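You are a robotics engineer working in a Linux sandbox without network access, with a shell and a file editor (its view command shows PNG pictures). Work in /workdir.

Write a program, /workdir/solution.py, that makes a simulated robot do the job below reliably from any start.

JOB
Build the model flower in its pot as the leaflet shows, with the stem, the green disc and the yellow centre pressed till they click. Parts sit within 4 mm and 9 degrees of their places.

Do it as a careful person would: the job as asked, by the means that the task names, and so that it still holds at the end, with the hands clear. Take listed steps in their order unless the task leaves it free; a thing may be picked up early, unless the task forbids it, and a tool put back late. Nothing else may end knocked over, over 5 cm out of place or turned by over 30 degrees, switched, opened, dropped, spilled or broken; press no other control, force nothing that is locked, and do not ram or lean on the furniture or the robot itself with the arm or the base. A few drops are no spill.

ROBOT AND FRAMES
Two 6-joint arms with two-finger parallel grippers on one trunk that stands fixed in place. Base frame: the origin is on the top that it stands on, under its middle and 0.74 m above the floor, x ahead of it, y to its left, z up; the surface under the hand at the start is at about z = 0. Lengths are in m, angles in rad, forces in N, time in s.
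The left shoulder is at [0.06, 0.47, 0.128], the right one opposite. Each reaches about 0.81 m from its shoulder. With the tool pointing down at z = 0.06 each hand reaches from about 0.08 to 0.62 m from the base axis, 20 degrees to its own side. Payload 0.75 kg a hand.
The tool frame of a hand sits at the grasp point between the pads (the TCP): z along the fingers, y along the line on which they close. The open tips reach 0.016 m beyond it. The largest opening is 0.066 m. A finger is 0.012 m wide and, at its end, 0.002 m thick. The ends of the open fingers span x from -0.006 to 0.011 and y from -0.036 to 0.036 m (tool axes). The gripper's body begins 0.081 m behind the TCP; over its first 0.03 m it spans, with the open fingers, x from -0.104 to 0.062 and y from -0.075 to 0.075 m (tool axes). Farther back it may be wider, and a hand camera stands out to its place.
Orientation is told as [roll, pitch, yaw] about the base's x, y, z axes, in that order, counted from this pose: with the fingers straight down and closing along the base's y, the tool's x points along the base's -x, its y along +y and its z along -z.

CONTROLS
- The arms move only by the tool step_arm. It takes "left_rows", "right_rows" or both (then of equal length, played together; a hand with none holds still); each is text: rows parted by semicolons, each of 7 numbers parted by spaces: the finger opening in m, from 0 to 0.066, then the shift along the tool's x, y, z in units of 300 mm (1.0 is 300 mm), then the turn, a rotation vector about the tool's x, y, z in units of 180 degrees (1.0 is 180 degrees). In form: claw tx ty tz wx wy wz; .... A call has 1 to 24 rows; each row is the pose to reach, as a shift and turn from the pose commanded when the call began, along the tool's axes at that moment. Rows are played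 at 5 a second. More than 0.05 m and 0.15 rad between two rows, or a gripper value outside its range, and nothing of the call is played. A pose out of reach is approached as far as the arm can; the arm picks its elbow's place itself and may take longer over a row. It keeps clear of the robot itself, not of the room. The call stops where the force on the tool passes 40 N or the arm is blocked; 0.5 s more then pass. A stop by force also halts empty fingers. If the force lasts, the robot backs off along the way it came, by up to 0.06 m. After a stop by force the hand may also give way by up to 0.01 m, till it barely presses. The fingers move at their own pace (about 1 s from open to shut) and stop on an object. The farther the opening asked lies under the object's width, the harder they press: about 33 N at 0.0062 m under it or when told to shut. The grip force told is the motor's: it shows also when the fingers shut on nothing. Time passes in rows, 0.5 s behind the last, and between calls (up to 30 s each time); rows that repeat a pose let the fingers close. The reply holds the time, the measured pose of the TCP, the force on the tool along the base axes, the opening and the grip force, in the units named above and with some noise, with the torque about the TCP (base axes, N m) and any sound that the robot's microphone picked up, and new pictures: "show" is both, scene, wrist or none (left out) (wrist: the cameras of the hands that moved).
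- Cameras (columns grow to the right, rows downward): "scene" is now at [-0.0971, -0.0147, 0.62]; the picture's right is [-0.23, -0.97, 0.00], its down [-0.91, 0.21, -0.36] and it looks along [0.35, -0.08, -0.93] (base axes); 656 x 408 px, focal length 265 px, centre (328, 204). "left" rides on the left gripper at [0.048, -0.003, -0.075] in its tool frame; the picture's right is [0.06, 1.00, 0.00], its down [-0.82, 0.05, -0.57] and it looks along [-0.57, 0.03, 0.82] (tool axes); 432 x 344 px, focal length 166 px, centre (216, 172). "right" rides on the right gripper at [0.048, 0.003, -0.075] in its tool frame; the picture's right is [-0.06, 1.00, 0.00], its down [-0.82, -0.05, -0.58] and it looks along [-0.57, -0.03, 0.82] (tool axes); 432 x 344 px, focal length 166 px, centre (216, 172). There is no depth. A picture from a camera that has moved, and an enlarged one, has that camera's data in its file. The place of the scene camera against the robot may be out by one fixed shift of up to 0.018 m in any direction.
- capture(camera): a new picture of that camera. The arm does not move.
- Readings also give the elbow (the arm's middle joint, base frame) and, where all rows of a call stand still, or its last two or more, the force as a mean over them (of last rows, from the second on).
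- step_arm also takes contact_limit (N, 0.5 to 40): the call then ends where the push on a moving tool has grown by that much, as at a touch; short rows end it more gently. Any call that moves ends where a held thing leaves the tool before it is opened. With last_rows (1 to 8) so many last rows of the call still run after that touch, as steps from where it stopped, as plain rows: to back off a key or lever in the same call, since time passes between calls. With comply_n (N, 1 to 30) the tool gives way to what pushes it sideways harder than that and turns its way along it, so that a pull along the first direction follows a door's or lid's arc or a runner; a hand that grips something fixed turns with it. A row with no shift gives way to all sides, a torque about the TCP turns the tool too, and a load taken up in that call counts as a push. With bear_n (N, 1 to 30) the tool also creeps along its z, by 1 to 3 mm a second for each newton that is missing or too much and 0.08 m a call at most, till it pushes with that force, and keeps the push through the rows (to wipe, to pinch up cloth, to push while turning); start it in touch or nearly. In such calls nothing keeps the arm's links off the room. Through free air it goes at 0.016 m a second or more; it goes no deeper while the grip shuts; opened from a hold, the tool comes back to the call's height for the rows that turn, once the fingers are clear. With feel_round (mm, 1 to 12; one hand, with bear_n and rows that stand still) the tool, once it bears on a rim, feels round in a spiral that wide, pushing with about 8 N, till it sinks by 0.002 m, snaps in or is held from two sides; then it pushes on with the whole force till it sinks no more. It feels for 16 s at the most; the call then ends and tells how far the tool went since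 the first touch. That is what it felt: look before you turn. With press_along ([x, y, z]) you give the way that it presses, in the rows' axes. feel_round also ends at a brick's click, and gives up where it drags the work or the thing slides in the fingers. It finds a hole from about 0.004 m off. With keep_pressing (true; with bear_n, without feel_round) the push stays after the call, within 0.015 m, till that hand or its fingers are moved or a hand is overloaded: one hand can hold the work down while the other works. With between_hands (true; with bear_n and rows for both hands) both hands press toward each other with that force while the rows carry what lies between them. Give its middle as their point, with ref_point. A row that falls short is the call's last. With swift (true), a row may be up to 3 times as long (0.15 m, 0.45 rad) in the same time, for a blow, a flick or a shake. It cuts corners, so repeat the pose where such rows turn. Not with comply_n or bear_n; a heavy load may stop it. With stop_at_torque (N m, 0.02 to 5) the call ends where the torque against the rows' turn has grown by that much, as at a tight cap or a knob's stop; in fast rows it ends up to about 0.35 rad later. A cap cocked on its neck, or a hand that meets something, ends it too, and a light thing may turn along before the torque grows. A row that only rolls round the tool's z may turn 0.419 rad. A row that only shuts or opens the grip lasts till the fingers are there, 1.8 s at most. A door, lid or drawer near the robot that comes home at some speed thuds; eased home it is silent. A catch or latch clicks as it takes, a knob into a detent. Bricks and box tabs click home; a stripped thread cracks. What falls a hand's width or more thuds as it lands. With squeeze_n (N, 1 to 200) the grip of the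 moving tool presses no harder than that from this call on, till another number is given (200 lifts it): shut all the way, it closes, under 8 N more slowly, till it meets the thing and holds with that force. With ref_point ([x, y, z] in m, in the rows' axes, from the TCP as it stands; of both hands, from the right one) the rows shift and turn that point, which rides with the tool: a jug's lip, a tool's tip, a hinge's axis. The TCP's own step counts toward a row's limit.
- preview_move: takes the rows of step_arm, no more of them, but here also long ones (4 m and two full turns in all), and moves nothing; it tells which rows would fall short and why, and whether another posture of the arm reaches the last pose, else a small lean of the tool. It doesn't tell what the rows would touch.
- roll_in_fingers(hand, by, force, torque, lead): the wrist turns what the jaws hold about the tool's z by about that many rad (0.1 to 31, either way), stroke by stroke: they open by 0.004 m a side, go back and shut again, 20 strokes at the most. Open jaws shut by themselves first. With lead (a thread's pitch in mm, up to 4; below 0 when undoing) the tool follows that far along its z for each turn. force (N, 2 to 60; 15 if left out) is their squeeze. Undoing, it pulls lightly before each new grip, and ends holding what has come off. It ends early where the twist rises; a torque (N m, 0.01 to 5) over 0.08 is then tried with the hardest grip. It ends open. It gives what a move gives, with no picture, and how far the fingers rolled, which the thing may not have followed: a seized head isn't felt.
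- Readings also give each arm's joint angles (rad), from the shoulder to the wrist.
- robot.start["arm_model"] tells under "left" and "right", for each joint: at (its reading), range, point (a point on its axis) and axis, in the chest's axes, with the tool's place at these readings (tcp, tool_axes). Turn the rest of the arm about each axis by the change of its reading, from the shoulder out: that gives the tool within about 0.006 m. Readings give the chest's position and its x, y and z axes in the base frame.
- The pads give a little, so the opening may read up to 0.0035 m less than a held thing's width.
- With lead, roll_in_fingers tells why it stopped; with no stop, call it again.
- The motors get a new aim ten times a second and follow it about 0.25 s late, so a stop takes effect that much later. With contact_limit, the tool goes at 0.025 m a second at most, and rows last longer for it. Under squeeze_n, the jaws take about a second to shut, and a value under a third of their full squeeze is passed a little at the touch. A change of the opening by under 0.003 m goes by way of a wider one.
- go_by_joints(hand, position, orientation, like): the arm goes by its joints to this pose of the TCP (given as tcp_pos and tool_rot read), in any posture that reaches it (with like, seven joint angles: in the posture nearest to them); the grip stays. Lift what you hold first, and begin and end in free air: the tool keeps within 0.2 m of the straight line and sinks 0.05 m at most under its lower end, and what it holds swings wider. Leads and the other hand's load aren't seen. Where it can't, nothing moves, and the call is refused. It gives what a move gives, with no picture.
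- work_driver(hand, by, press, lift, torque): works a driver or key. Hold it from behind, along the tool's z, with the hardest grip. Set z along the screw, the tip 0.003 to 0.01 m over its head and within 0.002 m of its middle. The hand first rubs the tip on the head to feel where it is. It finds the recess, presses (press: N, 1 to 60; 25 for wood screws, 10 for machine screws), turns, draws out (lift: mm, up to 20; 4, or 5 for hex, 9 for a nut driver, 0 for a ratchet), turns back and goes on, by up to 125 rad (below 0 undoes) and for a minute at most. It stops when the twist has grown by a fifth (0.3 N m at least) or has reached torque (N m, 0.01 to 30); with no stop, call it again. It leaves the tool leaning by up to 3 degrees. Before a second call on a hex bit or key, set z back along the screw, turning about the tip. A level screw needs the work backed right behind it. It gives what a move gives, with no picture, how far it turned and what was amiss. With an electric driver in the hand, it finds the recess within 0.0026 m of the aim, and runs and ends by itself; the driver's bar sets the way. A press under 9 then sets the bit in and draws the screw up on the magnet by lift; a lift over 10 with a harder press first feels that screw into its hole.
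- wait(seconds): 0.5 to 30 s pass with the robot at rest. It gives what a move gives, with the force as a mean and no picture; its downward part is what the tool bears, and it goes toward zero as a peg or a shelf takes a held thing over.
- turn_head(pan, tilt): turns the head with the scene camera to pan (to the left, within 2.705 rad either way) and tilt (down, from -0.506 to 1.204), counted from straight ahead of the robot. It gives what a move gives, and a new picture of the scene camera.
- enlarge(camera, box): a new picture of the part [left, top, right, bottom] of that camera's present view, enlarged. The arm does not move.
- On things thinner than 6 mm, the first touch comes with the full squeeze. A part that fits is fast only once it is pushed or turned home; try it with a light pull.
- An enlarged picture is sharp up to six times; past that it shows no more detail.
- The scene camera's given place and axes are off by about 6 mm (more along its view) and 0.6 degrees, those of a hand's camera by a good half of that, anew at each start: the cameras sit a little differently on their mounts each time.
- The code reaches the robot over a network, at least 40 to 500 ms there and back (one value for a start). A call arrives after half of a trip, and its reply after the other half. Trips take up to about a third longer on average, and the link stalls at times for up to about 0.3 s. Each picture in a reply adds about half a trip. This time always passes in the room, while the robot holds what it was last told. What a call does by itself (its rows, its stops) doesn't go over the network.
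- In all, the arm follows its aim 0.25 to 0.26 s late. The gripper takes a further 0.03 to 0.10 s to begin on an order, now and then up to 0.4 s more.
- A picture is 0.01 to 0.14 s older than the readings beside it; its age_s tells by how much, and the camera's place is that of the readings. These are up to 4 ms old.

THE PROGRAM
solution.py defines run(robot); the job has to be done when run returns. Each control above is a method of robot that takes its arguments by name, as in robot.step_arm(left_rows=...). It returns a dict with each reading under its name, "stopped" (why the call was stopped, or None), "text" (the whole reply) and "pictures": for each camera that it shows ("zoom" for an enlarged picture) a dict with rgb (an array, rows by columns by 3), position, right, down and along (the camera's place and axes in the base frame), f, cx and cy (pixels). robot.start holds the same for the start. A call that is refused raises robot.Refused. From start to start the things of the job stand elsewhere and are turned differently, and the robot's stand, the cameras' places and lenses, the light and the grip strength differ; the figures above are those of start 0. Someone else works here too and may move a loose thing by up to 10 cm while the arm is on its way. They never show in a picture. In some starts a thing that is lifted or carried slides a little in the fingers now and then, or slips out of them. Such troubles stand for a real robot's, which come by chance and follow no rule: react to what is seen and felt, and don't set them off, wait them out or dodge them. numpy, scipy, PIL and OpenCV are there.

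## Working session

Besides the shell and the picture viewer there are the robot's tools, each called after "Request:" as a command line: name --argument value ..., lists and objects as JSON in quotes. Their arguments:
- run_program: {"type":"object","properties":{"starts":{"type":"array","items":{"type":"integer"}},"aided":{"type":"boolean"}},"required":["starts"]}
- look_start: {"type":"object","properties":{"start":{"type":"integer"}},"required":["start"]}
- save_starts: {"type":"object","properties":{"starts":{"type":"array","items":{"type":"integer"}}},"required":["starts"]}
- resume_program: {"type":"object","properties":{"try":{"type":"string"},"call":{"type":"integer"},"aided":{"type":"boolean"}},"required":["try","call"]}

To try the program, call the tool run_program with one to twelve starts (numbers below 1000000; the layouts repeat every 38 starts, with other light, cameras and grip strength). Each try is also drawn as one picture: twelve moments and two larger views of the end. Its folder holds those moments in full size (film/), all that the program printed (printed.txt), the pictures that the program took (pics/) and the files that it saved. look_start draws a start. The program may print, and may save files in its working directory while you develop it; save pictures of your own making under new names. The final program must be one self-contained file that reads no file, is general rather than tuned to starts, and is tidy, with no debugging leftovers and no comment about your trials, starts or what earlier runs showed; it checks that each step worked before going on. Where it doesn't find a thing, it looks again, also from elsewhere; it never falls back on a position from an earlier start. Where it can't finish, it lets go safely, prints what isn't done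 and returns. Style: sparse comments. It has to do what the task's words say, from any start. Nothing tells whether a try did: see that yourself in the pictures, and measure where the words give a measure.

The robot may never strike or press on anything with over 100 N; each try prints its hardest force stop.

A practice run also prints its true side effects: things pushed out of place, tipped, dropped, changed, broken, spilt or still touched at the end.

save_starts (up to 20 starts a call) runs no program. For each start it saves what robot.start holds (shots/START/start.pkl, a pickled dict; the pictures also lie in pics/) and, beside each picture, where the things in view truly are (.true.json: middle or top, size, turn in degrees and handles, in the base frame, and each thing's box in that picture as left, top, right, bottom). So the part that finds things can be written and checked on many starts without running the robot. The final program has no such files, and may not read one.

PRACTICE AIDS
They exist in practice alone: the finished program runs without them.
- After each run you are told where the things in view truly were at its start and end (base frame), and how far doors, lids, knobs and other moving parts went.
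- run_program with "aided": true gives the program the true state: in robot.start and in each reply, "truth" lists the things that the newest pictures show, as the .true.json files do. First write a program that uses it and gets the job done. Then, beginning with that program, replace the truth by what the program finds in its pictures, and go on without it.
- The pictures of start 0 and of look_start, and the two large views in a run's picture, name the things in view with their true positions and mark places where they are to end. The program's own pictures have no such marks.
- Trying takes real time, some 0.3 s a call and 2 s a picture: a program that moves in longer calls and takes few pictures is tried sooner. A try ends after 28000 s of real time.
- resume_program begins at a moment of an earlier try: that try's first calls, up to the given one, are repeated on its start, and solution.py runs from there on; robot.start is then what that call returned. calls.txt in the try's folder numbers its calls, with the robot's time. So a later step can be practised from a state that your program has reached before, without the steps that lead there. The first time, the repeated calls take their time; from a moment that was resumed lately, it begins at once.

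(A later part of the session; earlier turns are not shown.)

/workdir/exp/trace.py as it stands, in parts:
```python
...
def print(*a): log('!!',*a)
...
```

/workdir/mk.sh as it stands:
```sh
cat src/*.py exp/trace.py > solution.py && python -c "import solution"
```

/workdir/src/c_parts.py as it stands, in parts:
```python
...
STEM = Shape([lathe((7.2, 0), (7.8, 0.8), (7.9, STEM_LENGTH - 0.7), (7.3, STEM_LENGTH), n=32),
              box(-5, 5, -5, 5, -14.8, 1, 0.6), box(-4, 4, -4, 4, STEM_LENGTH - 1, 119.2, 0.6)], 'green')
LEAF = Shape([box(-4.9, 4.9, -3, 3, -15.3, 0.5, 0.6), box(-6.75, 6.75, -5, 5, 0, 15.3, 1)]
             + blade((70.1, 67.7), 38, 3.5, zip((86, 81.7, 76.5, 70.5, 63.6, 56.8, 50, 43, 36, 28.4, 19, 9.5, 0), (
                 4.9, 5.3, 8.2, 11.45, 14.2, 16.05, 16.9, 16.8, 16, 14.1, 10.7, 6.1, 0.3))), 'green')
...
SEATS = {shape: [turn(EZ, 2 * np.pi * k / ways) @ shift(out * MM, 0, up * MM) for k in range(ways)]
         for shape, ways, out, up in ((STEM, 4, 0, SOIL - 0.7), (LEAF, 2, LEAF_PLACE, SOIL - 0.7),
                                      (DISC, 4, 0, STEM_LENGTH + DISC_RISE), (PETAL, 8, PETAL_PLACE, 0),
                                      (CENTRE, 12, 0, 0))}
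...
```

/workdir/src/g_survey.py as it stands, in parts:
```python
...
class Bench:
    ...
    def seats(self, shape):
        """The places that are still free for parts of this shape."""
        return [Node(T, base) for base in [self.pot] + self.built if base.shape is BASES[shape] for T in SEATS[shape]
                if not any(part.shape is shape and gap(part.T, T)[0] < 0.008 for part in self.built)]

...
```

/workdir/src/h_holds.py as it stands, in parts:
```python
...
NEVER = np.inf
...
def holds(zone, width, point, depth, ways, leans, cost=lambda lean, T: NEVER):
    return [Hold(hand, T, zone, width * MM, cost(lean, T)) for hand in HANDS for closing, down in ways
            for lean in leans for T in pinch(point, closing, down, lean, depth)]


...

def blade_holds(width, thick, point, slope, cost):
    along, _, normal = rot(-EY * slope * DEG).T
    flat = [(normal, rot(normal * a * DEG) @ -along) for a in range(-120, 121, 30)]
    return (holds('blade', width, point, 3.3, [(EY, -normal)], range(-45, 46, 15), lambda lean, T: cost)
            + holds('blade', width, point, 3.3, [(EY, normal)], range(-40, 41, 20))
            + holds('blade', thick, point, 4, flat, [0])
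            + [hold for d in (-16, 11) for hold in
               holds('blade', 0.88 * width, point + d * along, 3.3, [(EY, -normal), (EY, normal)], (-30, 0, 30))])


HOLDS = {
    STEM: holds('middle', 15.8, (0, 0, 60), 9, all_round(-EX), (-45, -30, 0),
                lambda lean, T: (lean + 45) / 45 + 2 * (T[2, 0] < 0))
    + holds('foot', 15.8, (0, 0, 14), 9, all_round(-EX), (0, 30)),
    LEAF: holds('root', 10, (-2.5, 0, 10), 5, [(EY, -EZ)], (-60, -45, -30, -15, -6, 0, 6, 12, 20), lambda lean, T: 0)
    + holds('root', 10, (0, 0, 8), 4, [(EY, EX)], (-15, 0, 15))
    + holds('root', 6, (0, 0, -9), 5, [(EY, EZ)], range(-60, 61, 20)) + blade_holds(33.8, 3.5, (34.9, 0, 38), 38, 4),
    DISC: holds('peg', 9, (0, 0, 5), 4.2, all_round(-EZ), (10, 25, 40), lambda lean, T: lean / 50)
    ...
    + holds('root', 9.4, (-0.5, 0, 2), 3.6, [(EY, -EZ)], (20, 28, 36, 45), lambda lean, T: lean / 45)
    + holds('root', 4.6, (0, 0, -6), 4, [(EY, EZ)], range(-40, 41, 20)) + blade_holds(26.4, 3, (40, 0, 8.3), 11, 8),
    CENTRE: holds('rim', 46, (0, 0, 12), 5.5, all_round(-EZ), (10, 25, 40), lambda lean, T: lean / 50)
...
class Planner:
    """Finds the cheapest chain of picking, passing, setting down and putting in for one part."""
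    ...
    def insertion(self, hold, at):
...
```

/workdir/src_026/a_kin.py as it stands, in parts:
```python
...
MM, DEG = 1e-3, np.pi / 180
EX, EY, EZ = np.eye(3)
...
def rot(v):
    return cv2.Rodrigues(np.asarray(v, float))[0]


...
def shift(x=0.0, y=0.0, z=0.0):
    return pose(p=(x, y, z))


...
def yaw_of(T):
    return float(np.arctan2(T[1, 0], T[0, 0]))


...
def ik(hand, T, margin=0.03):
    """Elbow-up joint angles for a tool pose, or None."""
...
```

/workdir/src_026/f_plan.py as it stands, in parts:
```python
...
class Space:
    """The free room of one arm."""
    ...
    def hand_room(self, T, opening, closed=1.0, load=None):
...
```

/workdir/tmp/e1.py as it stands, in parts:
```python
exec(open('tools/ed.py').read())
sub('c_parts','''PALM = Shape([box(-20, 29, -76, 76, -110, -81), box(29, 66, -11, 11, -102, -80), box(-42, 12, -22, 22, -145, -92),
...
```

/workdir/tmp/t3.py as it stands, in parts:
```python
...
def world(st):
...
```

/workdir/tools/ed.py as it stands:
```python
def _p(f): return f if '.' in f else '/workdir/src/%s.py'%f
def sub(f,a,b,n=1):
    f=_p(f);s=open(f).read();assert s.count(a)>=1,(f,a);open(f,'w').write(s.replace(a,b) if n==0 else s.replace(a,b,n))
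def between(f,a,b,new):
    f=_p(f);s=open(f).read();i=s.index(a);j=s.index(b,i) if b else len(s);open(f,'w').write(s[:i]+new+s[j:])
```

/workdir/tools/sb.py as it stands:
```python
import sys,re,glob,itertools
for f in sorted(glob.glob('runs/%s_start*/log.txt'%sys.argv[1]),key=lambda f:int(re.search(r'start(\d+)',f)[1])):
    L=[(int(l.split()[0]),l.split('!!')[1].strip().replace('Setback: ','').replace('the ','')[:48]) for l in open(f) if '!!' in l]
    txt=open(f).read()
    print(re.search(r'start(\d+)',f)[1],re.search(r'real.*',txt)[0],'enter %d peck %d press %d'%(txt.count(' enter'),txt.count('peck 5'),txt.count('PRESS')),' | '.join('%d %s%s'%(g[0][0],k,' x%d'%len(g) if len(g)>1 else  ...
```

```bash
cd /workdir && grep -h "plan" runs/025_start10/log.txt | head -8 | cut -c1-120; cat > tmp/u3.py <<'EOF'
import sys;A=sys.argv[1:];sys.argv=sys.argv[:1]
exec(open('tmp/t3.py').read())
def hs(h): return '%s:%s/%.0f:%.0f%s'%(h.hand[0],h.zone,h.width*1e3,np.arctan2(-h.T[0,2],-h.T[2,2])/DEG,'+' if h.T[1,1]>0 else '-')
for st in map(int,A):
    b=world(st);p=[p for p in b.loose if p.shape is STEM][0];b.loose.remove(p);p.parent=b.pot;p.T=SEATS[STEM][0];b.built.append(p)
    leaf=[p for p in b.loose if p.shape is LEAF][0];pl=Planner(b,leaf,{},[],rng)
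    print(st,b.pot.T[:2,3],yaw_of(b.pot.T)/DEG)
    for s in b.seats(LEAF):
        print(' seat',s.world[:2,3],' '.join('%s=%.1f'%(hs(h),pl.insertion(h,s.world)) for h in HOLDS[LEAF] if pl.insertion(h,s.world)<NEVER))
        print('   reach',' '.join(hs(h) for h in HOLDS[LEAF] if h.cost<NEVER and h.zone=='blade' and all(ik(h.hand,s.world@shift(z=z)@h.T,.12) is not None for z in (.009,.04))))
s=b.seats(LEAF)[0];sp=Space(b.arms[0],[b.pot,p],.724)
for d in (-10,-5,0,5,10):
  al=rot(-EY*38*DEG)[:,0]
  for sg in (1,-1):
    print(d,sg,' '.join('%s:%.0f'%(hs(h).split(':')[2],1e3*sp.hand_room(s.world@shift(z=.0093)@h.T,.046,.034)) for h in holds('blade',33.8,np.array((34.9,0,38))+d*al,3.3,[(EY,-rot(-EY*38*DEG)[:,2])],range(-45,76,6)) if h.hand=='left' and h.T[1,1]*sg>0))
EOF
python3 tmp/u3.py 10 20 0 8 3
```

```text
   58 plan pick l:middle/16:45+ insert l:middle/16:45+
   82 plan insert l:middle/16:45+
  147 plan pick l:blade/34:-68+ insert l:blade/34:-68+
  166 plan insert l:blade/34:-67+
  178 plan insert l:blade/34:-67+
  227 plan pick l:blade/34:-68- insert l:blade/34:-68-
  246 plan insert l:blade/34:-68-
  258 plan insert l:blade/34:-68-
10 [0.405 0.035] -142.0
 seat [0.383 0.018] r:root/10:20+=1.2 r:root/10:20-=1.8 r:blade/34:7+=4.9 r:blade/34:7-=4.5
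   reach l:blade/34:-83+ l:blade/34:-83- l:blade/34:-68+ l:blade/34:-68- l:blade/34:-53+ l:blade/34:-53- r:blade/34:7+ r:blade/34:7-
 seat [0.427 0.052] 
   reach l:blade/34:-83+ l:blade/34:-83- l:blade/34:-68+ l:blade/34:-68- l:blade/34:-53+ l:blade/34:-53- r:blade/34:-83+ r:blade/34:-83- r:blade/34:-68+ r:blade/34:-68- r:blade/34:-53+ r:blade/34:-53- r:blade/34:-38+ r:blade/34:-38-
20 [ 0.392 -0.016] 179.0
 seat [ 0.365 -0.016] l:root/10:20+=1.1 l:root/10:20-=2.1 r:root/10:20+=1.0 r:root/10:20-=2.0 r:blade/34:7+=4.3 r:blade/34:7-=4.3
   reach r:blade/34:7+ r:blade/34:7-
 seat [ 0.419 -0.016] 
   reach l:blade/34:-83+ l:blade/34:-83- l:blade/34:-68+ l:blade/34:-68- l:blade/34:-53+ l:blade/34:-53- l:blade/34:-38+ l:blade/34:-38- r:blade/34:-83+ r:blade/34:-83- r:blade/34:-68+ r:blade/34:-68- r:blade/34:-53+ r:blade/34:-53- r:blade/34:-38+ r:blade/34:-38-
0 [0.384 0.051] 91.0
 seat [0.384 0.078] l:root/10:20+=1.0 l:root/10:20-=1.9 l:blade/34:-8+=6.3 l:blade/34:-8-=4.1 l:blade/34:7+=4.3 l:blade/34:7-=4.1
   reach l:blade/34:-23+ l:blade/34:-8+ l:blade/34:-8- l:blade/34:7+ l:blade/34:7- r:blade/34:-83+ r:blade/34:-83- r:blade/34:-68+ r:blade/34:-68- r:blade/34:-53+ r:blade/34:-53- r:blade/34:-38-
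 seat [0.384 0.024] r:root/10:20+=1.0 r:root/10:20-=2.1 l:blade/34:-23-=6.1 r:blade/34:7+=5.0
   reach l:blade/34:-83+ l:blade/34:-83- l:blade/34:-68+ l:blade/34:-68- l:blade/34:-53+ l:blade/34:-53- l:blade/34:-38+ l:blade/34:-38- l:blade/34:-23+ l:blade/34:-23- r:blade/34:7+
8 [0.393 0.054] 165.0
 seat [0.366 0.061] l:root/10:20+=1.0 l:root/10:20-=1.9 l:blade/34:-8+=6.3 l:blade/34:-8-=4.2 l:blade/34:7+=4.3 l:blade/34:7-=4.1
   reach l:blade/34:-8+ l:blade/34:-8- l:blade/34:7+ l:blade/34:7-
 seat [0.42  0.047] l:blade/34:-23-=6.1
   reach l:blade/34:-83+ l:blade/34:-83- l:blade/34:-68+ l:blade/34:-68- l:blade/34:-53+ l:blade/34:-53- l:blade/34:-38+ l:blade/34:-38- l:blade/34:-23+ l:blade/34:-23-
3 [ 0.312 -0.021] -173.0
 seat [ 0.285 -0.024] l:root/10:20+=1.0 l:root/10:20-=2.0 r:root/10:20+=1.0 r:root/10:20-=2.0 l:blade/34:7+=4.6 l:blade/34:7-=4.6 r:blade/34:-23-=6.5 r:blade/34:-8+=6.3 r:blade/34:-8-=4.1 r:blade/34:7+=4.2 r:blade/34:7-=4.2
   reach l:blade/34:-8+ l:blade/34:7+ l:blade/34:7- r:blade/34:-38+ r:blade/34:-23+ r:blade/34:-23- r:blade/34:-8+ r:blade/34:-8- r:blade/34:7+ r:blade/34:7-
 seat [ 0.339 -0.018] l:blade/34:-83-=19.7 l:blade/34:-23-=6.7 r:blade/34:-83-=19.8 r:blade/34:-23-=6.1 r:blade/34:-8+=6.7 r:blade/34:-8-=4.7
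   reach l:blade/34:-83+ l:blade/34:-83- l:blade/34:-68+ l:blade/34:-68- l:blade/34:-53+ l:blade/34:-53- l:blade/34:-38+ l:blade/34:-38- l:blade/34:-23+ l:blade/34:-23- r:blade/34:-83+ r:blade/34:-83- r:blade/34:-68+ r:blade/34:-68- r:blade/34:-53+ r:blade/34:-53- r:blade/34:-38+ r:blade/34:-38- r:blade/34:-23+ r:blade/34:-23- r:blade/34:-8+ r:blade/34:-8-
-10 1 -83+:-11 -77+:-4 -71+:4 -65+:-1 -59+:-5 -53+:-9 -47+:-11 -41+:-11 -35+:-11 -29+:-11 -23+:-6 -17+:-3 -11+:1 -5+:6 1+:12 7+:18 13+:23 19+:27 25+:30 31+:30 37+:30
-10 -1 -83-:-9 -77-:4 -71-:6 -65-:2 -59-:-3 -53-:-8 -47-:-11 -41-:-11 -35-:-11 -29-:-11 -23-:-11 -17-:-3 -11-:5 -5-:12 1-:13 7-:16 13-:19 19-:23 25-:27 31-:30 37-:30
-5 1 -83+:-12 -77+:-2 -71+:2 -65+:-3 -59+:-8 -53+:-10 -47+:-11 -41+:-11 -35+:-11 -29+:-10 -23+:-5 -17+:-1 -11+:4 -5+:9 1+:15 7+:22 13+:27 19+:30 25+:30 31+:30 37+:30
-5 -1 -83-:-6 -77-:6 -71-:2 -65-:-0 -59-:-5 -53-:-10 -47-:-11 -41-:-11 -35-:-11 -29-:-11 -23-:-7 -17-:2 -11-:9 -5-:13 1-:16 7-:18 13-:22 19-:25 25-:30 31-:30 37-:30
0 1 -83+:-9 -77+:1 -71+:-3 -65+:-6 -59+:-10 -53+:-11 -47+:-11 -41+:-11 -35+:-10 -29+:-6 -23+:-4 -17+:1 -11+:6 -5+:12 1+:18 7+:26 13+:30 19+:30 25+:30 31+:30 37+:30
0 -1 -83-:-3 -77-:3 -71-:-1 -65-:-5 -59-:-8 -53-:-11 -47-:-11 -41-:-11 -35-:-10 -29-:-11 -23-:-2 -17-:6 -11-:12 -5-:14 1-:18 7-:21 13-:25 19-:30 25-:30 31-:30 37-:30
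5 1 -83+:-6 -77+:-2 -71+:-6 -65+:-10 -59+:-11 -53+:-11 -47+:-11 -41+:-11 -35+:-9 -29+:-7 -23+:-2 -17+:3 -11+:8 -5+:15 1+:22 7+:29 13+:30 19+:30 25+:30 31+:30 37+:30
5 -1 -83-:-2 -77-:-1 -71-:-4 -65-:-8 -59-:-11 -53-:-11 -47-:-11 -41-:-11 -35-:-11 -29-:-7 -23-:2 -17-:11 -11-:13 -5-:17 1-:21 7-:25 13-:29 19-:30 25-:30 31-:30 37-:30
10 1 -83+:-3 -77+:-5 -71+:-9 -65+:-11 -59+:-11 -53+:-11 -47+:-11 -41+:-11 -35+:-8 -29+:-6 -23+:-1 -17+:5 -11+:11 -5+:18 1+:25 7+:30 13+:30 19+:30 25+:30 31+:30 37+:30
10 -1 -83-:-6 -77-:-4 -71-:-7 -65-:-10 -59-:-11 -53-:-11 -47-:-11 -41-:-11 -35-:-10 -29-:-2 -23-:7 -17-:13 -11-:16 -5-:20 1-:25 7-:29 13-:30 19-:30 25-:30 31-:30 37-:30
```

```bash
cd /workdir && grep -h "take .*blade/[34]:" runs/02[3-6]_start*/log.txt | cut -c1-80 | head; cat > tmp/e2.py <<'EOF'
exec(open('tools/ed.py').read())
between('h_holds','def blade_holds(','''            + [hold for d in (-16, 11)''','''def blade_holds(width, thick, point, slope, by_edges, by_faces):
    along, _, normal = rot(-EY * slope * DEG).T
    flat = [(normal, rot(normal * a * DEG) @ -along) for a in range(-120, 121, 30)]
    return (holds('blade', width, point, 3.3, [(EY, -normal)], range(-45, 46, 15), lambda lean, T: by_edges)
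            + holds('blade', width, point, 3.3, [(EY, normal)], range(-40, 41, 20))
            + holds('blade', thick, point, 4, flat, [0], lambda lean, T: by_faces)
''')
sub('h_holds','(34.9, 0, 38), 38, 4)','(34.9, 0, 38), 38, 4, 4)')
sub('h_holds','(40, 0, 8.3), 11, 8)','(40, 0, 8.3), 11, 8, NEVER)')
EOF
python3 tmp/e2.py; sed -i '/^s=b.seats/,$d;/reach/d' tmp/u3.py; python3 tmp/u3.py 10 20 8; N=2 python3 tmp/t3.py 10 20 8 0 3 36
```

```text
 2583 take petal l:blade/3:89- open 10
 2620 take petal l:blade/3:89- open 18
 2665 take petal l:blade/3:79- open 18
 2050 take petal r:blade/3:89- open 18
 1095 take petal l:blade/3:79- open 18
 1194 take petal r:blade/3:89- open 7
 1377 take petal l:blade/3:89- open 18
  365 take leaf l:blade/4:57- open 18
 1401 take petal r:blade/3:79- open 18
  132 take leaf l:blade/4:57- open 18
10 [0.405 0.035] -142.0
 seat [0.383 0.018] r:root/10:20+=1.2 r:root/10:20-=1.8 r:blade/34:7+=4.9 r:blade/34:7-=4.5 l:blade/4:52-=4.9 l:blade/4:52-=4.9 l:blade/4:52-=4.5 l:blade/4:52-=4.7 r:blade/4:52-=5.8 r:blade/4:52-=4.5 r:blade/4:52-=5.0 r:blade/4:52-=5.3 r:blade/4:52-=4.6
 seat [0.427 0.052] l:blade/4:52-=4.7 l:blade/4:52-=5.2 l:blade/4:52-=4.9 l:blade/4:52-=4.9 l:blade/4:57-=5.6
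20 [ 0.392 -0.016] 179.0
 seat [ 0.365 -0.016] l:root/10:20+=1.1 l:root/10:20-=2.1 r:root/10:20+=1.0 r:root/10:20-=2.0 r:blade/34:7+=4.3 r:blade/34:7-=4.3 l:blade/4:57-=5.5 l:blade/4:52-=5.9 l:blade/4:52-=5.6 l:blade/4:52-=4.9 l:blade/4:52-=5.2 l:blade/4:52-=4.4 r:blade/4:52-=4.4 r:blade/4:52-=5.1 r:blade/4:52-=4.9 r:blade/4:52-=5.6 r:blade/4:52-=5.8 r:blade/4:57-=5.3
 seat [ 0.419 -0.016] l:blade/4:57-=5.6 r:blade/4:57-=4.9
8 [0.393 0.054] 165.0
 seat [0.366 0.061] l:root/10:20+=1.0 l:root/10:20-=1.9 l:blade/34:-8+=6.3 l:blade/34:-8-=4.2 l:blade/34:7+=4.3 l:blade/34:7-=4.1 l:blade/4:57-=5.7 l:blade/4:52-=5.8 l:blade/4:52-=4.9 l:blade/4:52-=4.5 l:blade/4:52-=4.4 r:blade/4:52-=4.9 r:blade/4:52-=4.5 r:blade/4:52-=5.6 r:blade/4:52-=5.6 r:blade/4:57-=5.3
 seat [0.42  0.047] l:blade/34:-23-=6.1 r:blade/4:52-=4.7 r:blade/4:52-=4.8
10 t4 S:l0/0 L:l_r!0/5 L:r^l!0/5
20 t2 S:l0/0 L:r!1/4 L:l^r!0/5
8 t2 S:l0/0 L:l!1/6 L:r_l!0/4
0 t8 S:l0/1 L:l!0/4 L:r^l!0/5
3 t2 S:l0/0 L:r!0/4 L:l!0/7
36 t2 S:l0/0 L:r!2/4 L:l^r!0/7
```

```bash
cd /workdir && sh mk.sh
```

```text
(no output)
```

Request:
run_program --starts '[10,20,3,12,13,14,36,17]' --aided true

```text
start 10: the program ran to its end; ended at 1688 s after 941 calls; force stops 0; side effects: none; picture: runs/027_start10/film.png
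truly, at the start (base frame, m): weighted flower pot middle [0.405, 0.035, 0.033], turned -142.0 degrees; model petal middle [0.314, 0.193, 0.009], turned 163.0 degrees; model petal middle [0.21, 0.466, 0.003], turned 140.0 degrees; model petal middle [0.445, 0.15, 0.008], turned 38.0 degrees; model petal middle [0.285, 0.032, 0.003], turned 71.0 degrees; model petal middle [0.404, -0.073, 0.007], turned 151.0 degrees; model petal middle [0.245, -0.391, 0.003], turned -23.0 degrees; model petal middle [0.262, -0.199, 0.015], turned -64.0 degrees; model petal middle [0.387, -0.247, 0.009], turned -4.0 degrees; model leaf middle [0.369, 0.448, 0.005], turned -7.0 degrees; model leaf middle [0.166, -0.286, 0.005], turned 90.0 degrees; model stem middle [0.39, 0.215, 0.075], turned -90.0 degrees; slotted blossom disc middle [0.434, -0.173, 0.025], turned 70.0 degrees; yellow flower centre middle [0.105, 0.283, 0.011], turned 107.0 degrees; blossom parts board middle [0.33, -0.195, 0.012], turned -90.0 degrees; stem parts board middle [0.33, 0.275, 0.012], turned -90.0 degrees
truly, at the end (base frame, m): weighted flower pot middle [0.405, 0.035, 0.033], turned -142.0 degrees; model petal middle [0.436, -0.006, 0.2], turned -53.0 degrees; model petal middle [0.456, 0.028, 0.2], turned -8.0 degrees; model petal middle [0.354, 0.042, 0.2], turned 172.0 degrees; model petal middle [0.446, 0.066, 0.2], turned 37.0 degrees; model petal middle [0.374, 0.076, 0.2], turned 127.0 degrees; model petal middle [0.397, -0.016, 0.2], turned -98.0 degrees; model petal middle [0.413, 0.086, 0.2], turned 82.0 degrees; model petal middle [0.364, 0.004, 0.2], turned -143.0 degrees; model leaf middle [0.355, -0.003, 0.091], turned -142.0 degrees; model leaf middle [0.454, 0.073, 0.091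], turned 38.0 degrees; model stem middle [0.405, 0.035, 0.117], turned -142.0 degrees; slotted blossom disc middle [0.405, 0.035, 0.19], turned 127.0 degrees; yellow flower centre middle [0.405, 0.035, 0.211], turned 25.0 degrees; stem parts board middle [0.33, 0.275, 0.012], turned -90.0 degrees; blossom parts board middle [0.33, -0.195, 0.012], turned -90.0 degrees
 1685 !! The flower is built.

start 20: the program ran to its end; ended at 1126 s after 789 calls; force stops 0; side effects: none; picture: runs/027_start20/film.png
truly, at the start (base frame, m): weighted flower pot middle [0.392, -0.016, 0.033], turned 179.0 degrees; model petal middle [0.244, 0.301, 0.006], turned 137.0 degrees; model petal middle [0.302, 0.216, 0.009], turned 73.0 degrees; model petal middle [0.175, 0.246, 0.003], turned 86.0 degrees; model petal middle [0.221, 0.054, 0.005], turned 1.0 degrees; model petal middle [0.513, -0.339, 0.003], turned 164.0 degrees; model petal middle [0.28, -0.291, 0.009], turned 14.0 degrees; model petal middle [0.288, -0.04, 0.003], turned -118.0 degrees; model petal middle [0.305, -0.509, 0.003], turned -22.0 degrees; model leaf middle [0.579, 0.296, 0.005], turned -16.0 degrees; model leaf middle [0.242, -0.16, 0.01], turned -24.0 degrees; model stem middle [0.39, 0.115, 0.075], turned -90.0 degrees; slotted blossom disc middle [0.426, -0.196, 0.025], turned 34.0 degrees; yellow flower centre middle [0.434, 0.166, 0.017], turned -157.0 degrees; stem parts board middle [0.33, 0.175, 0.012], turned -90.0 degrees; blossom parts board middle [0.33, -0.295, 0.012], turned -90.0 degrees
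truly, at the end (base frame, m): weighted flower pot middle [0.392, -0.016, 0.033], turned 178.0 degrees; model petal middle [0.392, -0.068, 0.2], turned -91.0 degrees; model petal middle [0.356, 0.021, 0.2], turned 135.0 degrees; model petal middle [0.428, -0.053, 0.2], turned -45.0 degrees; model petal middle [0.444, -0.016, 0.2], turned 0.0 degrees; model petal middle [0.356, -0.053, 0.2], turned -136.0 degrees; model petal middle [0.428, 0.021, 0.2], turned 44.0 degrees; model petal middle [0.341, -0.016, 0.2], turned 180.0 degrees; model petal middle [0.393, 0.035, 0.2], turned 90.0 degrees; model leaf middle [0.455, -0.018, 0.091], turned -2.0 degrees; model leaf middle [0.329, -0.014, 0.091], turned 178.0 degrees; model stem middle [0.392, -0.016, 0.117], turned -2.0 degrees; slotted blossom disc middle [0.392, -0.016, 0.19], turned 90.0 degrees; yellow flower centre middle [0.392, -0.016, 0.211], turned -98.0 degrees; blossom parts board middle [0.33, -0.295, 0.012], turned -90.0 degrees; stem parts board middle [0.33, 0.175, 0.012], turned -90.0 degrees
 1124 !! The flower is built.

start 3: the program ran to its end; ended at 1247 s after 833 calls; force stops 0; side effects: none; picture: runs/027_start3/film.png
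truly, at the start (base frame, m): weighted flower pot middle [0.312, -0.021, 0.033], turned -173.0 degrees; model petal middle [0.356, 0.226, 0.016], turned 78.0 degrees; model petal middle [0.45, 0.316, 0.003], turned 168.0 degrees; model petal middle [0.3, 0.087, 0.011], turned -59.0 degrees; model petal middle [0.178, 0.152, 0.003], turned 117.0 degrees; model petal middle [0.257, -0.116, 0.003], turned -161.0 degrees; model petal middle [0.081, -0.211, 0.003], turned 57.0 degrees; model petal middle [0.38, -0.235, 0.01], turned -103.0 degrees; model petal middle [0.474, -0.364, 0.006], turned 44.0 degrees; model leaf middle [0.273, 0.311, 0.008], turned -108.0 degrees; model leaf middle [0.389, -0.332, 0.011], turned -29.0 degrees; model stem middle [0.39, 0.115, 0.075], turned -90.0 degrees; slotted blossom disc middle [0.434, -0.063, 0.019], turned -126.0 degrees; yellow flower centre middle [0.433, 0.219, 0.017], turned 94.0 degrees; stem parts board middle [0.33, 0.175, 0.012], turned -90.0 degrees; model flower leaflet middle [0.609, -0.023, 0.133], turned -89.0 degrees
truly, at the end (base frame, m): weighted flower pot middle [0.312, -0.021, 0.033], turned -173.0 degrees; model petal middle [0.271, 0.011, 0.2], turned 143.0 degrees; model petal middle [0.353, -0.052, 0.2], turned -37.0 degrees; model petal middle [0.319, -0.072, 0.2], turned -82.0 degrees; model petal middle [0.363, -0.014, 0.2], turned 8.0 degrees; model petal middle [0.281, -0.062, 0.2], turned -127.0 degrees; model petal middle [0.261, -0.028, 0.2], turned -172.0 degrees; model petal middle [0.305, 0.03, 0.2], turned 98.0 degrees; model petal middle [0.343, 0.021, 0.2], turned 53.0 degrees; model leaf middle [0.374, -0.013, 0.091], turned 7.0 degrees; model leaf middle [0.25, -0.028,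 0.091], turned -173.0 degrees; model stem middle [0.312, -0.021, 0.117], turned -81.0 degrees; slotted blossom disc middle [0.312, -0.021, 0.19], turned -82.0 degrees; yellow flower centre middle [0.312, -0.021, 0.211], turned 51.0 degrees; blossom parts board middle [0.33, -0.295, 0.012], turned -90.0 degrees
 1245 !! The flower is built.

start 12: the program ran to its end; ended at 1193 s after 843 calls; force stops 0; side effects: none; picture: runs/027_start12/film.png
truly, at the start (base frame, m): weighted flower pot middle [0.311, -0.042, 0.033], turned -96.0 degrees; model petal middle [0.392, 0.299, 0.006], turned 121.0 degrees; model petal middle [0.419, -0.021, 0.003], turned -56.0 degrees; model petal middle [0.237, 0.25, 0.016], turned -9.0 degrees; model petal middle [0.296, 0.051, 0.008], turned 28.0 degrees; model petal middle [0.292, -0.458, 0.003], turned 116.0 degrees; model petal middle [0.381, -0.322, 0.009], turned 26.0 degrees; model petal middle [0.148, -0.268, 0.003], turned -41.0 degrees; model petal middle [0.097, -0.091, 0.003], turned 38.0 degrees; model leaf middle [0.261, 0.335, 0.005], turned -45.0 degrees; model leaf middle [0.456, -0.378, 0.008], turned 110.0 degrees; model stem middle [0.39, 0.115, 0.075], turned -90.0 degrees; slotted blossom disc middle [0.356, -0.155, 0.019], turned -115.0 degrees; yellow flower centre middle [0.439, 0.199, 0.017], turned -63.0 degrees; stem parts board middle [0.33, 0.175, 0.012], turned -90.0 degrees; blossom parts board middle [0.336, -0.283, 0.012], turned -91.0 degrees
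truly, at the end (base frame, m): weighted flower pot middle [0.311, -0.042, 0.033], turned -96.0 degrees; model petal middle [0.305, -0.094, 0.2], turned -96.0 degrees; model petal middle [0.271, -0.075, 0.2], turned -141.0 degrees; model petal middle [0.344, -0.082, 0.2], turned -51.0 degrees; model petal middle [0.278, -0.002, 0.2], turned 129.0 degrees; model petal middle [0.362, -0.048, 0.2], turned -6.0 degrees; model petal middle [0.259, -0.037, 0.2], turned 174.0 degrees; model petal middle [0.316, 0.009, 0.2], turned 84.0 degrees; model petal middle [0.351, -0.009, 0.2], turned 39.0 degrees; model leaf middle [0.317, 0.02, 0.091], turned 84.0 degrees; model leaf middle [0.304, -0.105, 0.091], turned -96.0 degrees; model stem middle [0.311, -0.042, 0.117], turned -97.0 degrees; slotted blossom disc middle [0.311, -0.042, 0.19], turned 174.0 degrees; yellow flower centre middle [0.311, -0.042, 0.211], turned -129.0 degrees; blossom parts board middle [0.336, -0.283, 0.012], turned -91.0 degrees
 1191 !! The flower is built.

start 13: the program ran to its end; ended at 1115 s after 837 calls; force stops 1, the hardest at 42 N; side effects: none; picture: runs/027_start13/film.png
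truly, at the start (base frame, m): weighted flower pot middle [0.293, 0.059, 0.033], turned 12.0 degrees; model petal middle [0.456, 0.226, 0.009], turned 41.0 degrees; model petal middle [0.455, 0.014, 0.003], turned -162.0 degrees; model petal middle [0.261, 0.328, 0.015], turned -72.0 degrees; model petal middle [0.367, 0.456, 0.003], turned 134.0 degrees; model petal middle [0.165, -0.288, 0.006], turned -145.0 degrees; model petal middle [0.305, -0.089, 0.01], turned 94.0 degrees; model petal middle [0.295, -0.211, 0.009], turned 125.0 degrees; model petal middle [0.381, -0.254, 0.009], turned 13.0 degrees; model leaf middle [0.447, 0.329, 0.008], turned 150.0 degrees; model leaf middle [0.338, -0.324, 0.005], turned -1.0 degrees; model stem middle [0.39, 0.215, 0.075], turned -90.0 degrees; slotted blossom disc middle [0.403, -0.155, 0.025], turned 137.0 degrees; yellow flower centre middle [0.254, 0.47, 0.011], turned -69.0 degrees; blossom parts board middle [0.312, -0.183, 0.012], turned -90.0 degrees; stem parts board middle [0.33, 0.275, 0.012], turned -90.0 degrees
truly, at the end (base frame, m): weighted flower pot middle [0.293, 0.059, 0.033], turned 12.0 degrees; model petal middle [0.243, 0.048, 0.2], turned -168.0 degrees; model petal middle [0.336, 0.031, 0.2], turned -33.0 degrees; model petal middle [0.249, 0.086, 0.2], turned 147.0 degrees; model petal middle [0.304, 0.009, 0.2], turned -78.0 degrees; model petal middle [0.343, 0.07, 0.2], turned 12.0 degrees; model petal middle [0.282, 0.109, 0.2], turned 102.0 degrees; model petal middle [0.265, 0.016, 0.2], turned -123.0 degrees; model petal middle [0.32, 0.103, 0.2], turned 57.0 degrees; model leaf middle [0.354, 0.071, 0.091], turned 12.0 degrees; model leaf middle [0.231, 0.046, 0.091], turned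 -168.0 degrees; model stem middle [0.293, 0.059, 0.117], turned 102.0 degrees; slotted blossom disc middle [0.293, 0.059, 0.19], turned -78.0 degrees; yellow flower centre middle [0.293, 0.059, 0.211], turned -126.0 degrees; stem parts board middle [0.333, 0.274, 0.012], turned -91.0 degrees; blossom parts board middle [0.312, -0.183, 0.012], turned -90.0 degrees
 1113 !! The flower is built.

start 14: the program ran to its end; ended at 1261 s after 945 calls; force stops 0; side effects: none; picture: runs/027_start14/film.png
truly, at the start (base frame, m): weighted flower pot middle [0.323, -0.033, 0.033], turned 49.0 degrees; model petal middle [0.245, 0.296, 0.009], turned 118.0 degrees; model petal middle [0.358, 0.303, 0.009], turned 8.0 degrees; model petal middle [0.125, 0.283, 0.003], turned -69.0 degrees; model petal middle [0.159, 0.11, 0.008], turned 95.0 degrees; model petal middle [0.122, -0.272, 0.003], turned 82.0 degrees; model petal middle [0.398, -0.179, 0.007], turned -128.0 degrees; model petal middle [0.196, -0.432, 0.003], turned 106.0 degrees; model petal middle [0.39, -0.262, 0.01], turned 18.0 degrees; model leaf middle [0.262, 0.401, 0.005], turned -107.0 degrees; model leaf middle [0.39, -0.327, 0.008], turned 146.0 degrees; model stem middle [0.34, 0.165, 0.075], turned -90.0 degrees; slotted blossom disc middle [0.298, -0.177, 0.025], turned 28.0 degrees; yellow flower centre middle [0.267, 0.216, 0.017], turned -84.0 degrees; stem parts board middle [0.28, 0.225, 0.012], turned -90.0 degrees; model flower leaflet middle [0.555, -0.049, 0.133], turned -89.0 degrees
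truly, at the end (base frame, m): weighted flower pot middle [0.324, -0.033, 0.033], turned 50.0 degrees; model petal middle [0.327, -0.084, 0.2], turned -86.0 degrees; model petal middle [0.362, -0.067, 0.2], turned -40.0 degrees; model petal middle [0.284, 0.001, 0.2], turned 139.0 degrees; model petal middle [0.32, 0.019, 0.2], turned 95.0 degrees; model petal middle [0.272, -0.037, 0.2], turned -176.0 degrees; model petal middle [0.29, -0.072, 0.2], turned -131.0 degrees; model petal middle [0.375, -0.029, 0.2], turned 4.0 degrees; model petal middle [0.357, 0.007, 0.2], turned 49.0 degrees; model leaf middle [0.364, 0.015, 0.091], turned 50.0 degrees; model leaf middle [0.283, -0.08, 0.091], turned -130.0 degrees; model stem middle [0.324, -0.033, 0.117], turned 51.0 degrees; slotted blossom disc middle [0.324, -0.033, 0.19], turned 49.0 degrees; yellow flower centre middle [0.324, -0.033, 0.211], turned 86.0 degrees; blossom parts board middle [0.281, -0.245, 0.012], turned -90.0 degrees; stem parts board middle [0.28, 0.225, 0.012], turned -90.0 degrees
 1259 !! The flower is built.

start 36: the program ran to its end; ended at 1051 s after 776 calls; force stops 0; side effects: none; picture: runs/027_start36/film.png
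truly, at the start (base frame, m): weighted flower pot middle [0.299, 0.02, 0.033], turned 53.0 degrees; model petal middle [0.114, 0.125, 0.003], turned -23.0 degrees; model petal middle [0.346, 0.128, 0.003], turned 17.0 degrees; model petal middle [0.219, 0.434, 0.003], turned 39.0 degrees; model petal middle [0.262, 0.121, 0.003], turned -178.0 degrees; model petal middle [0.161, -0.105, 0.006], turned -149.0 degrees; model petal middle [0.215, -0.387, 0.003], turned -75.0 degrees; model petal middle [0.217, -0.221, 0.012], turned 95.0 degrees; model petal middle [0.403, -0.383, 0.003], turned 70.0 degrees; model leaf middle [0.299, 0.256, 0.02], turned 147.0 degrees; model leaf middle [0.333, -0.239, 0.015], turned 75.0 degrees; model stem middle [0.39, 0.215, 0.075], turned -90.0 degrees; slotted blossom disc middle [0.391, -0.124, 0.025], turned -155.0 degrees; yellow flower centre middle [0.136, 0.31, 0.011], turned 140.0 degrees; blossom parts board middle [0.303, -0.186, 0.012], turned -89.0 degrees; stem parts board middle [0.33, 0.275, 0.012], turned -90.0 degrees
truly, at the end (base frame, m): weighted flower pot middle [0.298, 0.02, 0.033], turned 54.0 degrees; model petal middle [0.307, -0.031, 0.2], turned -81.0 degrees; model petal middle [0.34, -0.01, 0.2], turned -36.0 degrees; model petal middle [0.256, 0.05, 0.2], turned 144.0 degrees; model petal middle [0.29, 0.071, 0.2], turned 99.0 degrees; model petal middle [0.247, 0.012, 0.2], turned -171.0 degrees; model petal middle [0.349, 0.029, 0.2], turned 9.0 degrees; model petal middle [0.269, -0.022, 0.2], turned -126.0 degrees; model petal middle [0.328, 0.062, 0.2], turned 54.0 degrees; model leaf middle [0.335, 0.071, 0.091], turned 54.0 degrees; model leaf middle [0.262, -0.031, 0.091], turned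 -126.0 degrees; model stem middle [0.298, 0.02, 0.117], turned 56.0 degrees; slotted blossom disc middle [0.298, 0.02, 0.19], turned -126.0 degrees; yellow flower centre middle [0.298, 0.02, 0.211], turned -15.0 degrees; stem parts board middle [0.33, 0.275, 0.012], turned -90.0 degrees; blossom parts board middle [0.303, -0.186, 0.012], turned -89.0 degrees
 1050 !! The flower is built.

start 17: the program ran to its end; ended at 1271 s after 798 calls; force stops 0; side effects: none; picture: runs/027_start17/film.png
truly, at the start (base frame, m): weighted flower pot middle [0.309, -0.072, 0.033], turned -19.0 degrees; model petal middle [0.222, 0.296, 0.005], turned 3.0 degrees; model petal middle [0.179, 0.19, 0.003], turned -90.0 degrees; model petal middle [0.426, 0.255, 0.009], turned 50.0 degrees; model petal middle [0.312, 0.102, 0.009], turned 24.0 degrees; model petal middle [0.129, -0.316, 0.003], turned -31.0 degrees; model petal middle [0.444, -0.306, 0.007], turned 179.0 degrees; model petal middle [0.353, -0.323, 0.009], turned 167.0 degrees; model petal middle [0.276, -0.397, 0.009], turned 2.0 degrees; model leaf middle [0.389, 0.182, 0.011], turned -167.0 degrees; model leaf middle [0.424, -0.207, 0.012], turned -5.0 degrees; model stem middle [0.39, 0.115, 0.075], turned -90.0 degrees; slotted blossom disc middle [0.426, -0.111, 0.019], turned -94.0 degrees; yellow flower centre middle [0.441, -0.003, 0.011], turned -114.0 degrees; stem parts board middle [0.33, 0.175, 0.012], turned -90.0 degrees; blossom parts board middle [0.338, -0.297, 0.012], turned -88.0 degrees
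truly, at the end (base frame, m): weighted flower pot middle [0.268, -0.105, 0.033], turned -19.0 degrees; model petal middle [0.317, -0.121, 0.2], turned -19.0 degrees; model petal middle [0.245, -0.059, 0.2], turned 116.0 degrees; model petal middle [0.251, -0.154, 0.2], turned -109.0 degrees; model petal middle [0.291, -0.152, 0.2], turned -64.0 degrees; model petal middle [0.219, -0.089, 0.2], turned 161.0 degrees; model petal middle [0.314, -0.082, 0.2], turned 26.0 degrees; model petal middle [0.222, -0.128, 0.2], turned -154.0 degrees; model petal middle [0.285, -0.057, 0.2], turned 71.0 degrees; model leaf middle [0.209, -0.085, 0.091], turned 161.0 degrees; model leaf middle [0.327, -0.126, 0.091], turned -19.0 degrees; model stem middle [0.268, -0.105, 0.117], turned -20.0 degrees; slotted blossom disc middle [0.268, -0.105, 0.19], turned 161.0 degrees; yellow flower centre middle [0.268, -0.105, 0.211], turned -102.0 degrees; blossom parts board middle [0.338, -0.297, 0.012], turned -88.0 degrees; stem parts board middle [0.33, 0.175, 0.012], turned -90.0 degrees
 1269 !! The flower is built.
```

```bash
cd /workdir && python3 tools/sb.py 027 | cut -c1-900
```

```text
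3 real 1143 cpu 124 enter 13 peck 14 press 0 902 petal turned in fingers. | 980 left hand cannot get at petal. | 1020 left arm stopped in row 4 (left hand): held thin | 1062 left hand missed petal. | 1245 The flower is built.
10 real 1351 cpu 129 enter 13 peck 13 press 1 515 petal is not where it was. | 1498 right arm stopped in row 9 (right hand): held th | 1685 The flower is built.
12 real 1105 cpu 117 enter 13 peck 13 press 0 331 right arm stopped in row 1 (right hand): held th | 364 disc is not where it was. | 1191 The flower is built.
13 real 1083 cpu 125 enter 13 peck 13 press 1 802 left arm stopped in row 6 (left hand): force on  | 1113 The flower is built.
14 real 1170 cpu 119 enter 14 peck 15 press 1 1066 petal sticks. | 1259 The flower is built.
17 real 1111 cpu 111 enter 13 peck 15 press 0 77 cannot see stem over its place. | 1269 The flower is built.
20 real 1040 cpu 105 enter 13 peck 14 press 0 333 right arm fell short. | 1124 The flower is built.
36 real 1012 cpu 110 enter 13 peck 14 press 1 1050 The flower is built.
```

```bash
cd /workdir; cp -r src src_027; python3 tools/lg.py 027 13 760 880 | cut -c1-500; grep -h "force on" runs/027_start13/log.txt | cut -c1-250; echo; python3 tools/lg.py 027 17 40 140 | cut -c1-400; echo; python3 tools/lg.py 027 3 850 1200 | cut -c1-420; echo; python3 tools/lg.py 027 12 290 440 | cut -c1-400; echo; python3 tools/lg.py 027 14 1000 1140 | cut -c1-450; grep -h "out of reach" runs/027_start20/log.txt | cut -c1-260;  python3 tools/lg.py 027 20 290 335 | cut -c1-400
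```

```text
sits#122(0.5,-0.4,1.2;-1,7,-0)T 
776 #123 b10 l3 pot(293,58;13) pin#124 petal(254,355,13;-61,-2,-73).86 <pick l:b6:-38- rest l:r9:-10+ ins l:r9:-10+> aim#126(0,-0.1,-20.2).95 STOPl42 g22.9 !! the left arm stopped in row 6 (left hand): the force on the tool passed its limit at 42 N (the readings are 
808 #127 b10 l3 pot(293,58;13) pin#128 petal(482,22,10;-1,18,-163).90 <pick r:r11:10- rest l:r9:-10+ ins l:r9:-10+> aim#132(0.6,-0.1,0.2).78 g9.5 <rest l:r9:-10+ ins l:r9:-10+> 
868 #135 b10 l3 pot(293,58;13)
  801    >> stopped in row 6 (left hand): the force on the tool passed its limit at 42 N (the readings are from after the stop); the commanded pose is now the measured one
  802 !! Setback: the left arm stopped in row 6 (left hand): the force on the tool passed its limit at 42 N (the readings are from after the stop); the commanded pose is now the measured one.

pin#2 stem(391,115,24;0,0,-94).86 <pick l:middle/16:45- ins l:middle/16:45-> aim#7(0.4,0,0).92 g14.0 <ins l:middle/16:45-> w#10(-0.2,3.0,34.9)? !! cannot see the stem over its place. 
88 #11 b0 l12 pot(269,-106;161) <ins l:middle/16:45-> w#13(0.5,-1.4,37.8)? w#14(-0.8,-0.9,13.0)? w#15(0.5,0.1,20.9)? pe5(-2.1,1.0,5.0) w#16(0.4,0.1,2.2)? heard: snap pe9(0.4,-0.5,-3.2) 
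138 #17 b1 l12 pot(268,-106;160)

aim#129(1.1,0.7,1.3).83 g8.9 load#130(14,0,3;1,-52,-2).77 <pass l:b26:-11+ rest r:r9:-30+ ins r:r9:-30+> !! the petal turned in the fingers. 
910 #132 b10 l2 pot(314,-21;7) <ins r:r9:-29+> w#134(-1.8,-1.5,35.8)? w#135(-0.6,0.5,11.0)? pe5(-0.6,-0.1,4.0) w#136(-0.6,-0.2,3.9)? pe2(0.5,0.3,3.6) w#137(0,0.3,3.5)? sits#138(1.0,0,0.8;1,7,0)T 
958 #139 b11 l2 pot(314,-21;7) pin#140 petal(348,197,12;66,-5,79).87 <pick l:r11:36- ins l:r11:36-> aim#143(1.1,0.9,-6.1).64 g13.8 !! the left hand cannot get at the petal. 
987 #144 b11 l2 pot(314,-21;7) pin#145 petal(348,197,13;66,-4,78).87 <pick l:r11:36+ ins l:r11:36+> aim#149(-0.1,-1.6,-5.0).89 g3.7 stopped in row 4 (left hand): the held thing left the tool; the commanded pose is now t !! the left arm stopped in row 4 (left hand): the held thing left the tool; the commanded pose is now the meas 
1028 #150 b11 l2 pot(314,-21;7) pin#151 petal(347,193,11;-178,-9,32).91 <pick l:b23:-161- pass r:r9:-50+ ins r:r9:-50+> aim#154(0.6,-0.6,-0.7).90 g37.9 !! the left hand missed the petal. 
1068 #155 b11 l2 pot(314,-21;7) pin#156 petal(350,191,11;-179,-9,32).89 <pick l:b26:-171+ pass r:r9:-40+ ins r:r9:-40+> aim#160(0.3,0.5,-1.6).87 g25.5 <pass r:r9:-50+ ins r:r9:-50+> aim#166(-0.2,0.1,-0.3).86 g8.4 <ins r:r9:-50+> w#168(-0.7,-0.3,32.0) w#169(-0.1,0,12.5) pe5(-0.3,-0.1,3.1) w#170(-0.2,0,2.7) pe2(0.4,-0.1,1.7) w#171(0,-0.1,2.0) sits#172(0.9,-0.1,1.0;2,7,0)T 
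1183 #173 b12 l1 pot(314,-21;7) pin#174 centre(434,219,6;-0,-0,-0).96 <pick l:rim/46:25+ ins l:rim/46:25+>


290 #43 b3 l10 pot(311,-42;84) pin#44 disc(356,-154,29;0,-0,20).98 <pick r:peg/9:10- ins r:peg/9:10-> aim#47(-0.5,-0.3,-0.2).97 g7.8 #49 socket 0.87 <ins r:peg/9:10+> heard: thud | stopped in row 1 (right hand): the held thing left the tool; the commande !! the right arm stopped in row 1 (right hand): the held thing left the tool; the commanded pose is now the me 
336 #50 b3 l10 pot(311,-42;84) pin#51 disc(261,22,28;1,40,38).85 <pick l:peg/9:40+ ins l:peg/9:40+> aim#56(0.2,1.0,0.2).35 g24.4 !! the disc is not where it was. 
371 #57 b3 l10 pot(311,-42;84) pin#58 disc(266,16,27;0,41,46).94 <pick l:peg/9:25- ins l:peg/9:25-> aim#62(0.3,-0.5,-0.5).95 g7.7 load#63(4,1,-1;5,-15,10).89 #64 socket 0.98 <ins l:peg/9:40-> w#65(-3.1,3.9,39.7) w#66(-1.6,-0.2,14.2) w#67(0.1,0.6,15.1) pe5(1.3,1.1,1.8) w#68(0.3,0.2,2.1)

pin#153 petal(204,-458,10;1,18,106).86 <pick r:r11:-30- ins r:r11:-30-> aim#157(-0.2,0.4,1.1).72 g8.7 load#158(-2,-2,2;-13,-3,1).89 <ins r:r11:-27-> w#159(-1.1,2.7,33.1)? w#160(-0.4,0,12.6)? pe5(-0.4,-0.9,8.0) w#161(-0.2,-0.2,7.6)? pe5(0,0,6.7) w#162(-0.3,-0.4,6.8)? pe2(0.6,0,6.0) w#163(0.1,-0.1,6.7)? !! the petal sticks. 
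1084 #164 b11 l1 pot(324,-33;49) load#165(-3,-3,3;-14,-1,1).89 <rest r:r9:-30+ ins r:r9:-30+> load#166(-4,-2,4;-14,2,0).89 
1108 #167 b11 l2 pot(324,-33;49) pin#168 petal(324,-384,11;1,20,-20).89 <pick r:r9:-30+ ins r:r9:-30+> aim#172(0.2,0.3,0.2).92 g9.0 load#173(3,-0,-1;-1,-0,0).86 <ins r:r9:-30+>
  331    >> right hand out of reach, approached as far as the arm can: row 18 (row 18: the arm can't take that pose from this posture; short by 0.01 m and 0.017 rad)
<ins r:b34:-24-> w#39(2.0,-2.2,41.3)? w#40(0.3,1.0,18.0)? pe5(1.2,0,13.7) w#41(-0.6,0,14.2)? pe5(-1.2,-0.9,7.2) w#42(-0.4,-0.8,6.7)? pe2(0,-0.6,6.6) w#43(-0.2,-0.8,6.8)? sits#44(-0.1,-1.0,0.4;0,4,-1)T right hand out of reach, approached as far as the arm can: row 18 (row 18: the arm can' !! the right arm fell short.
```

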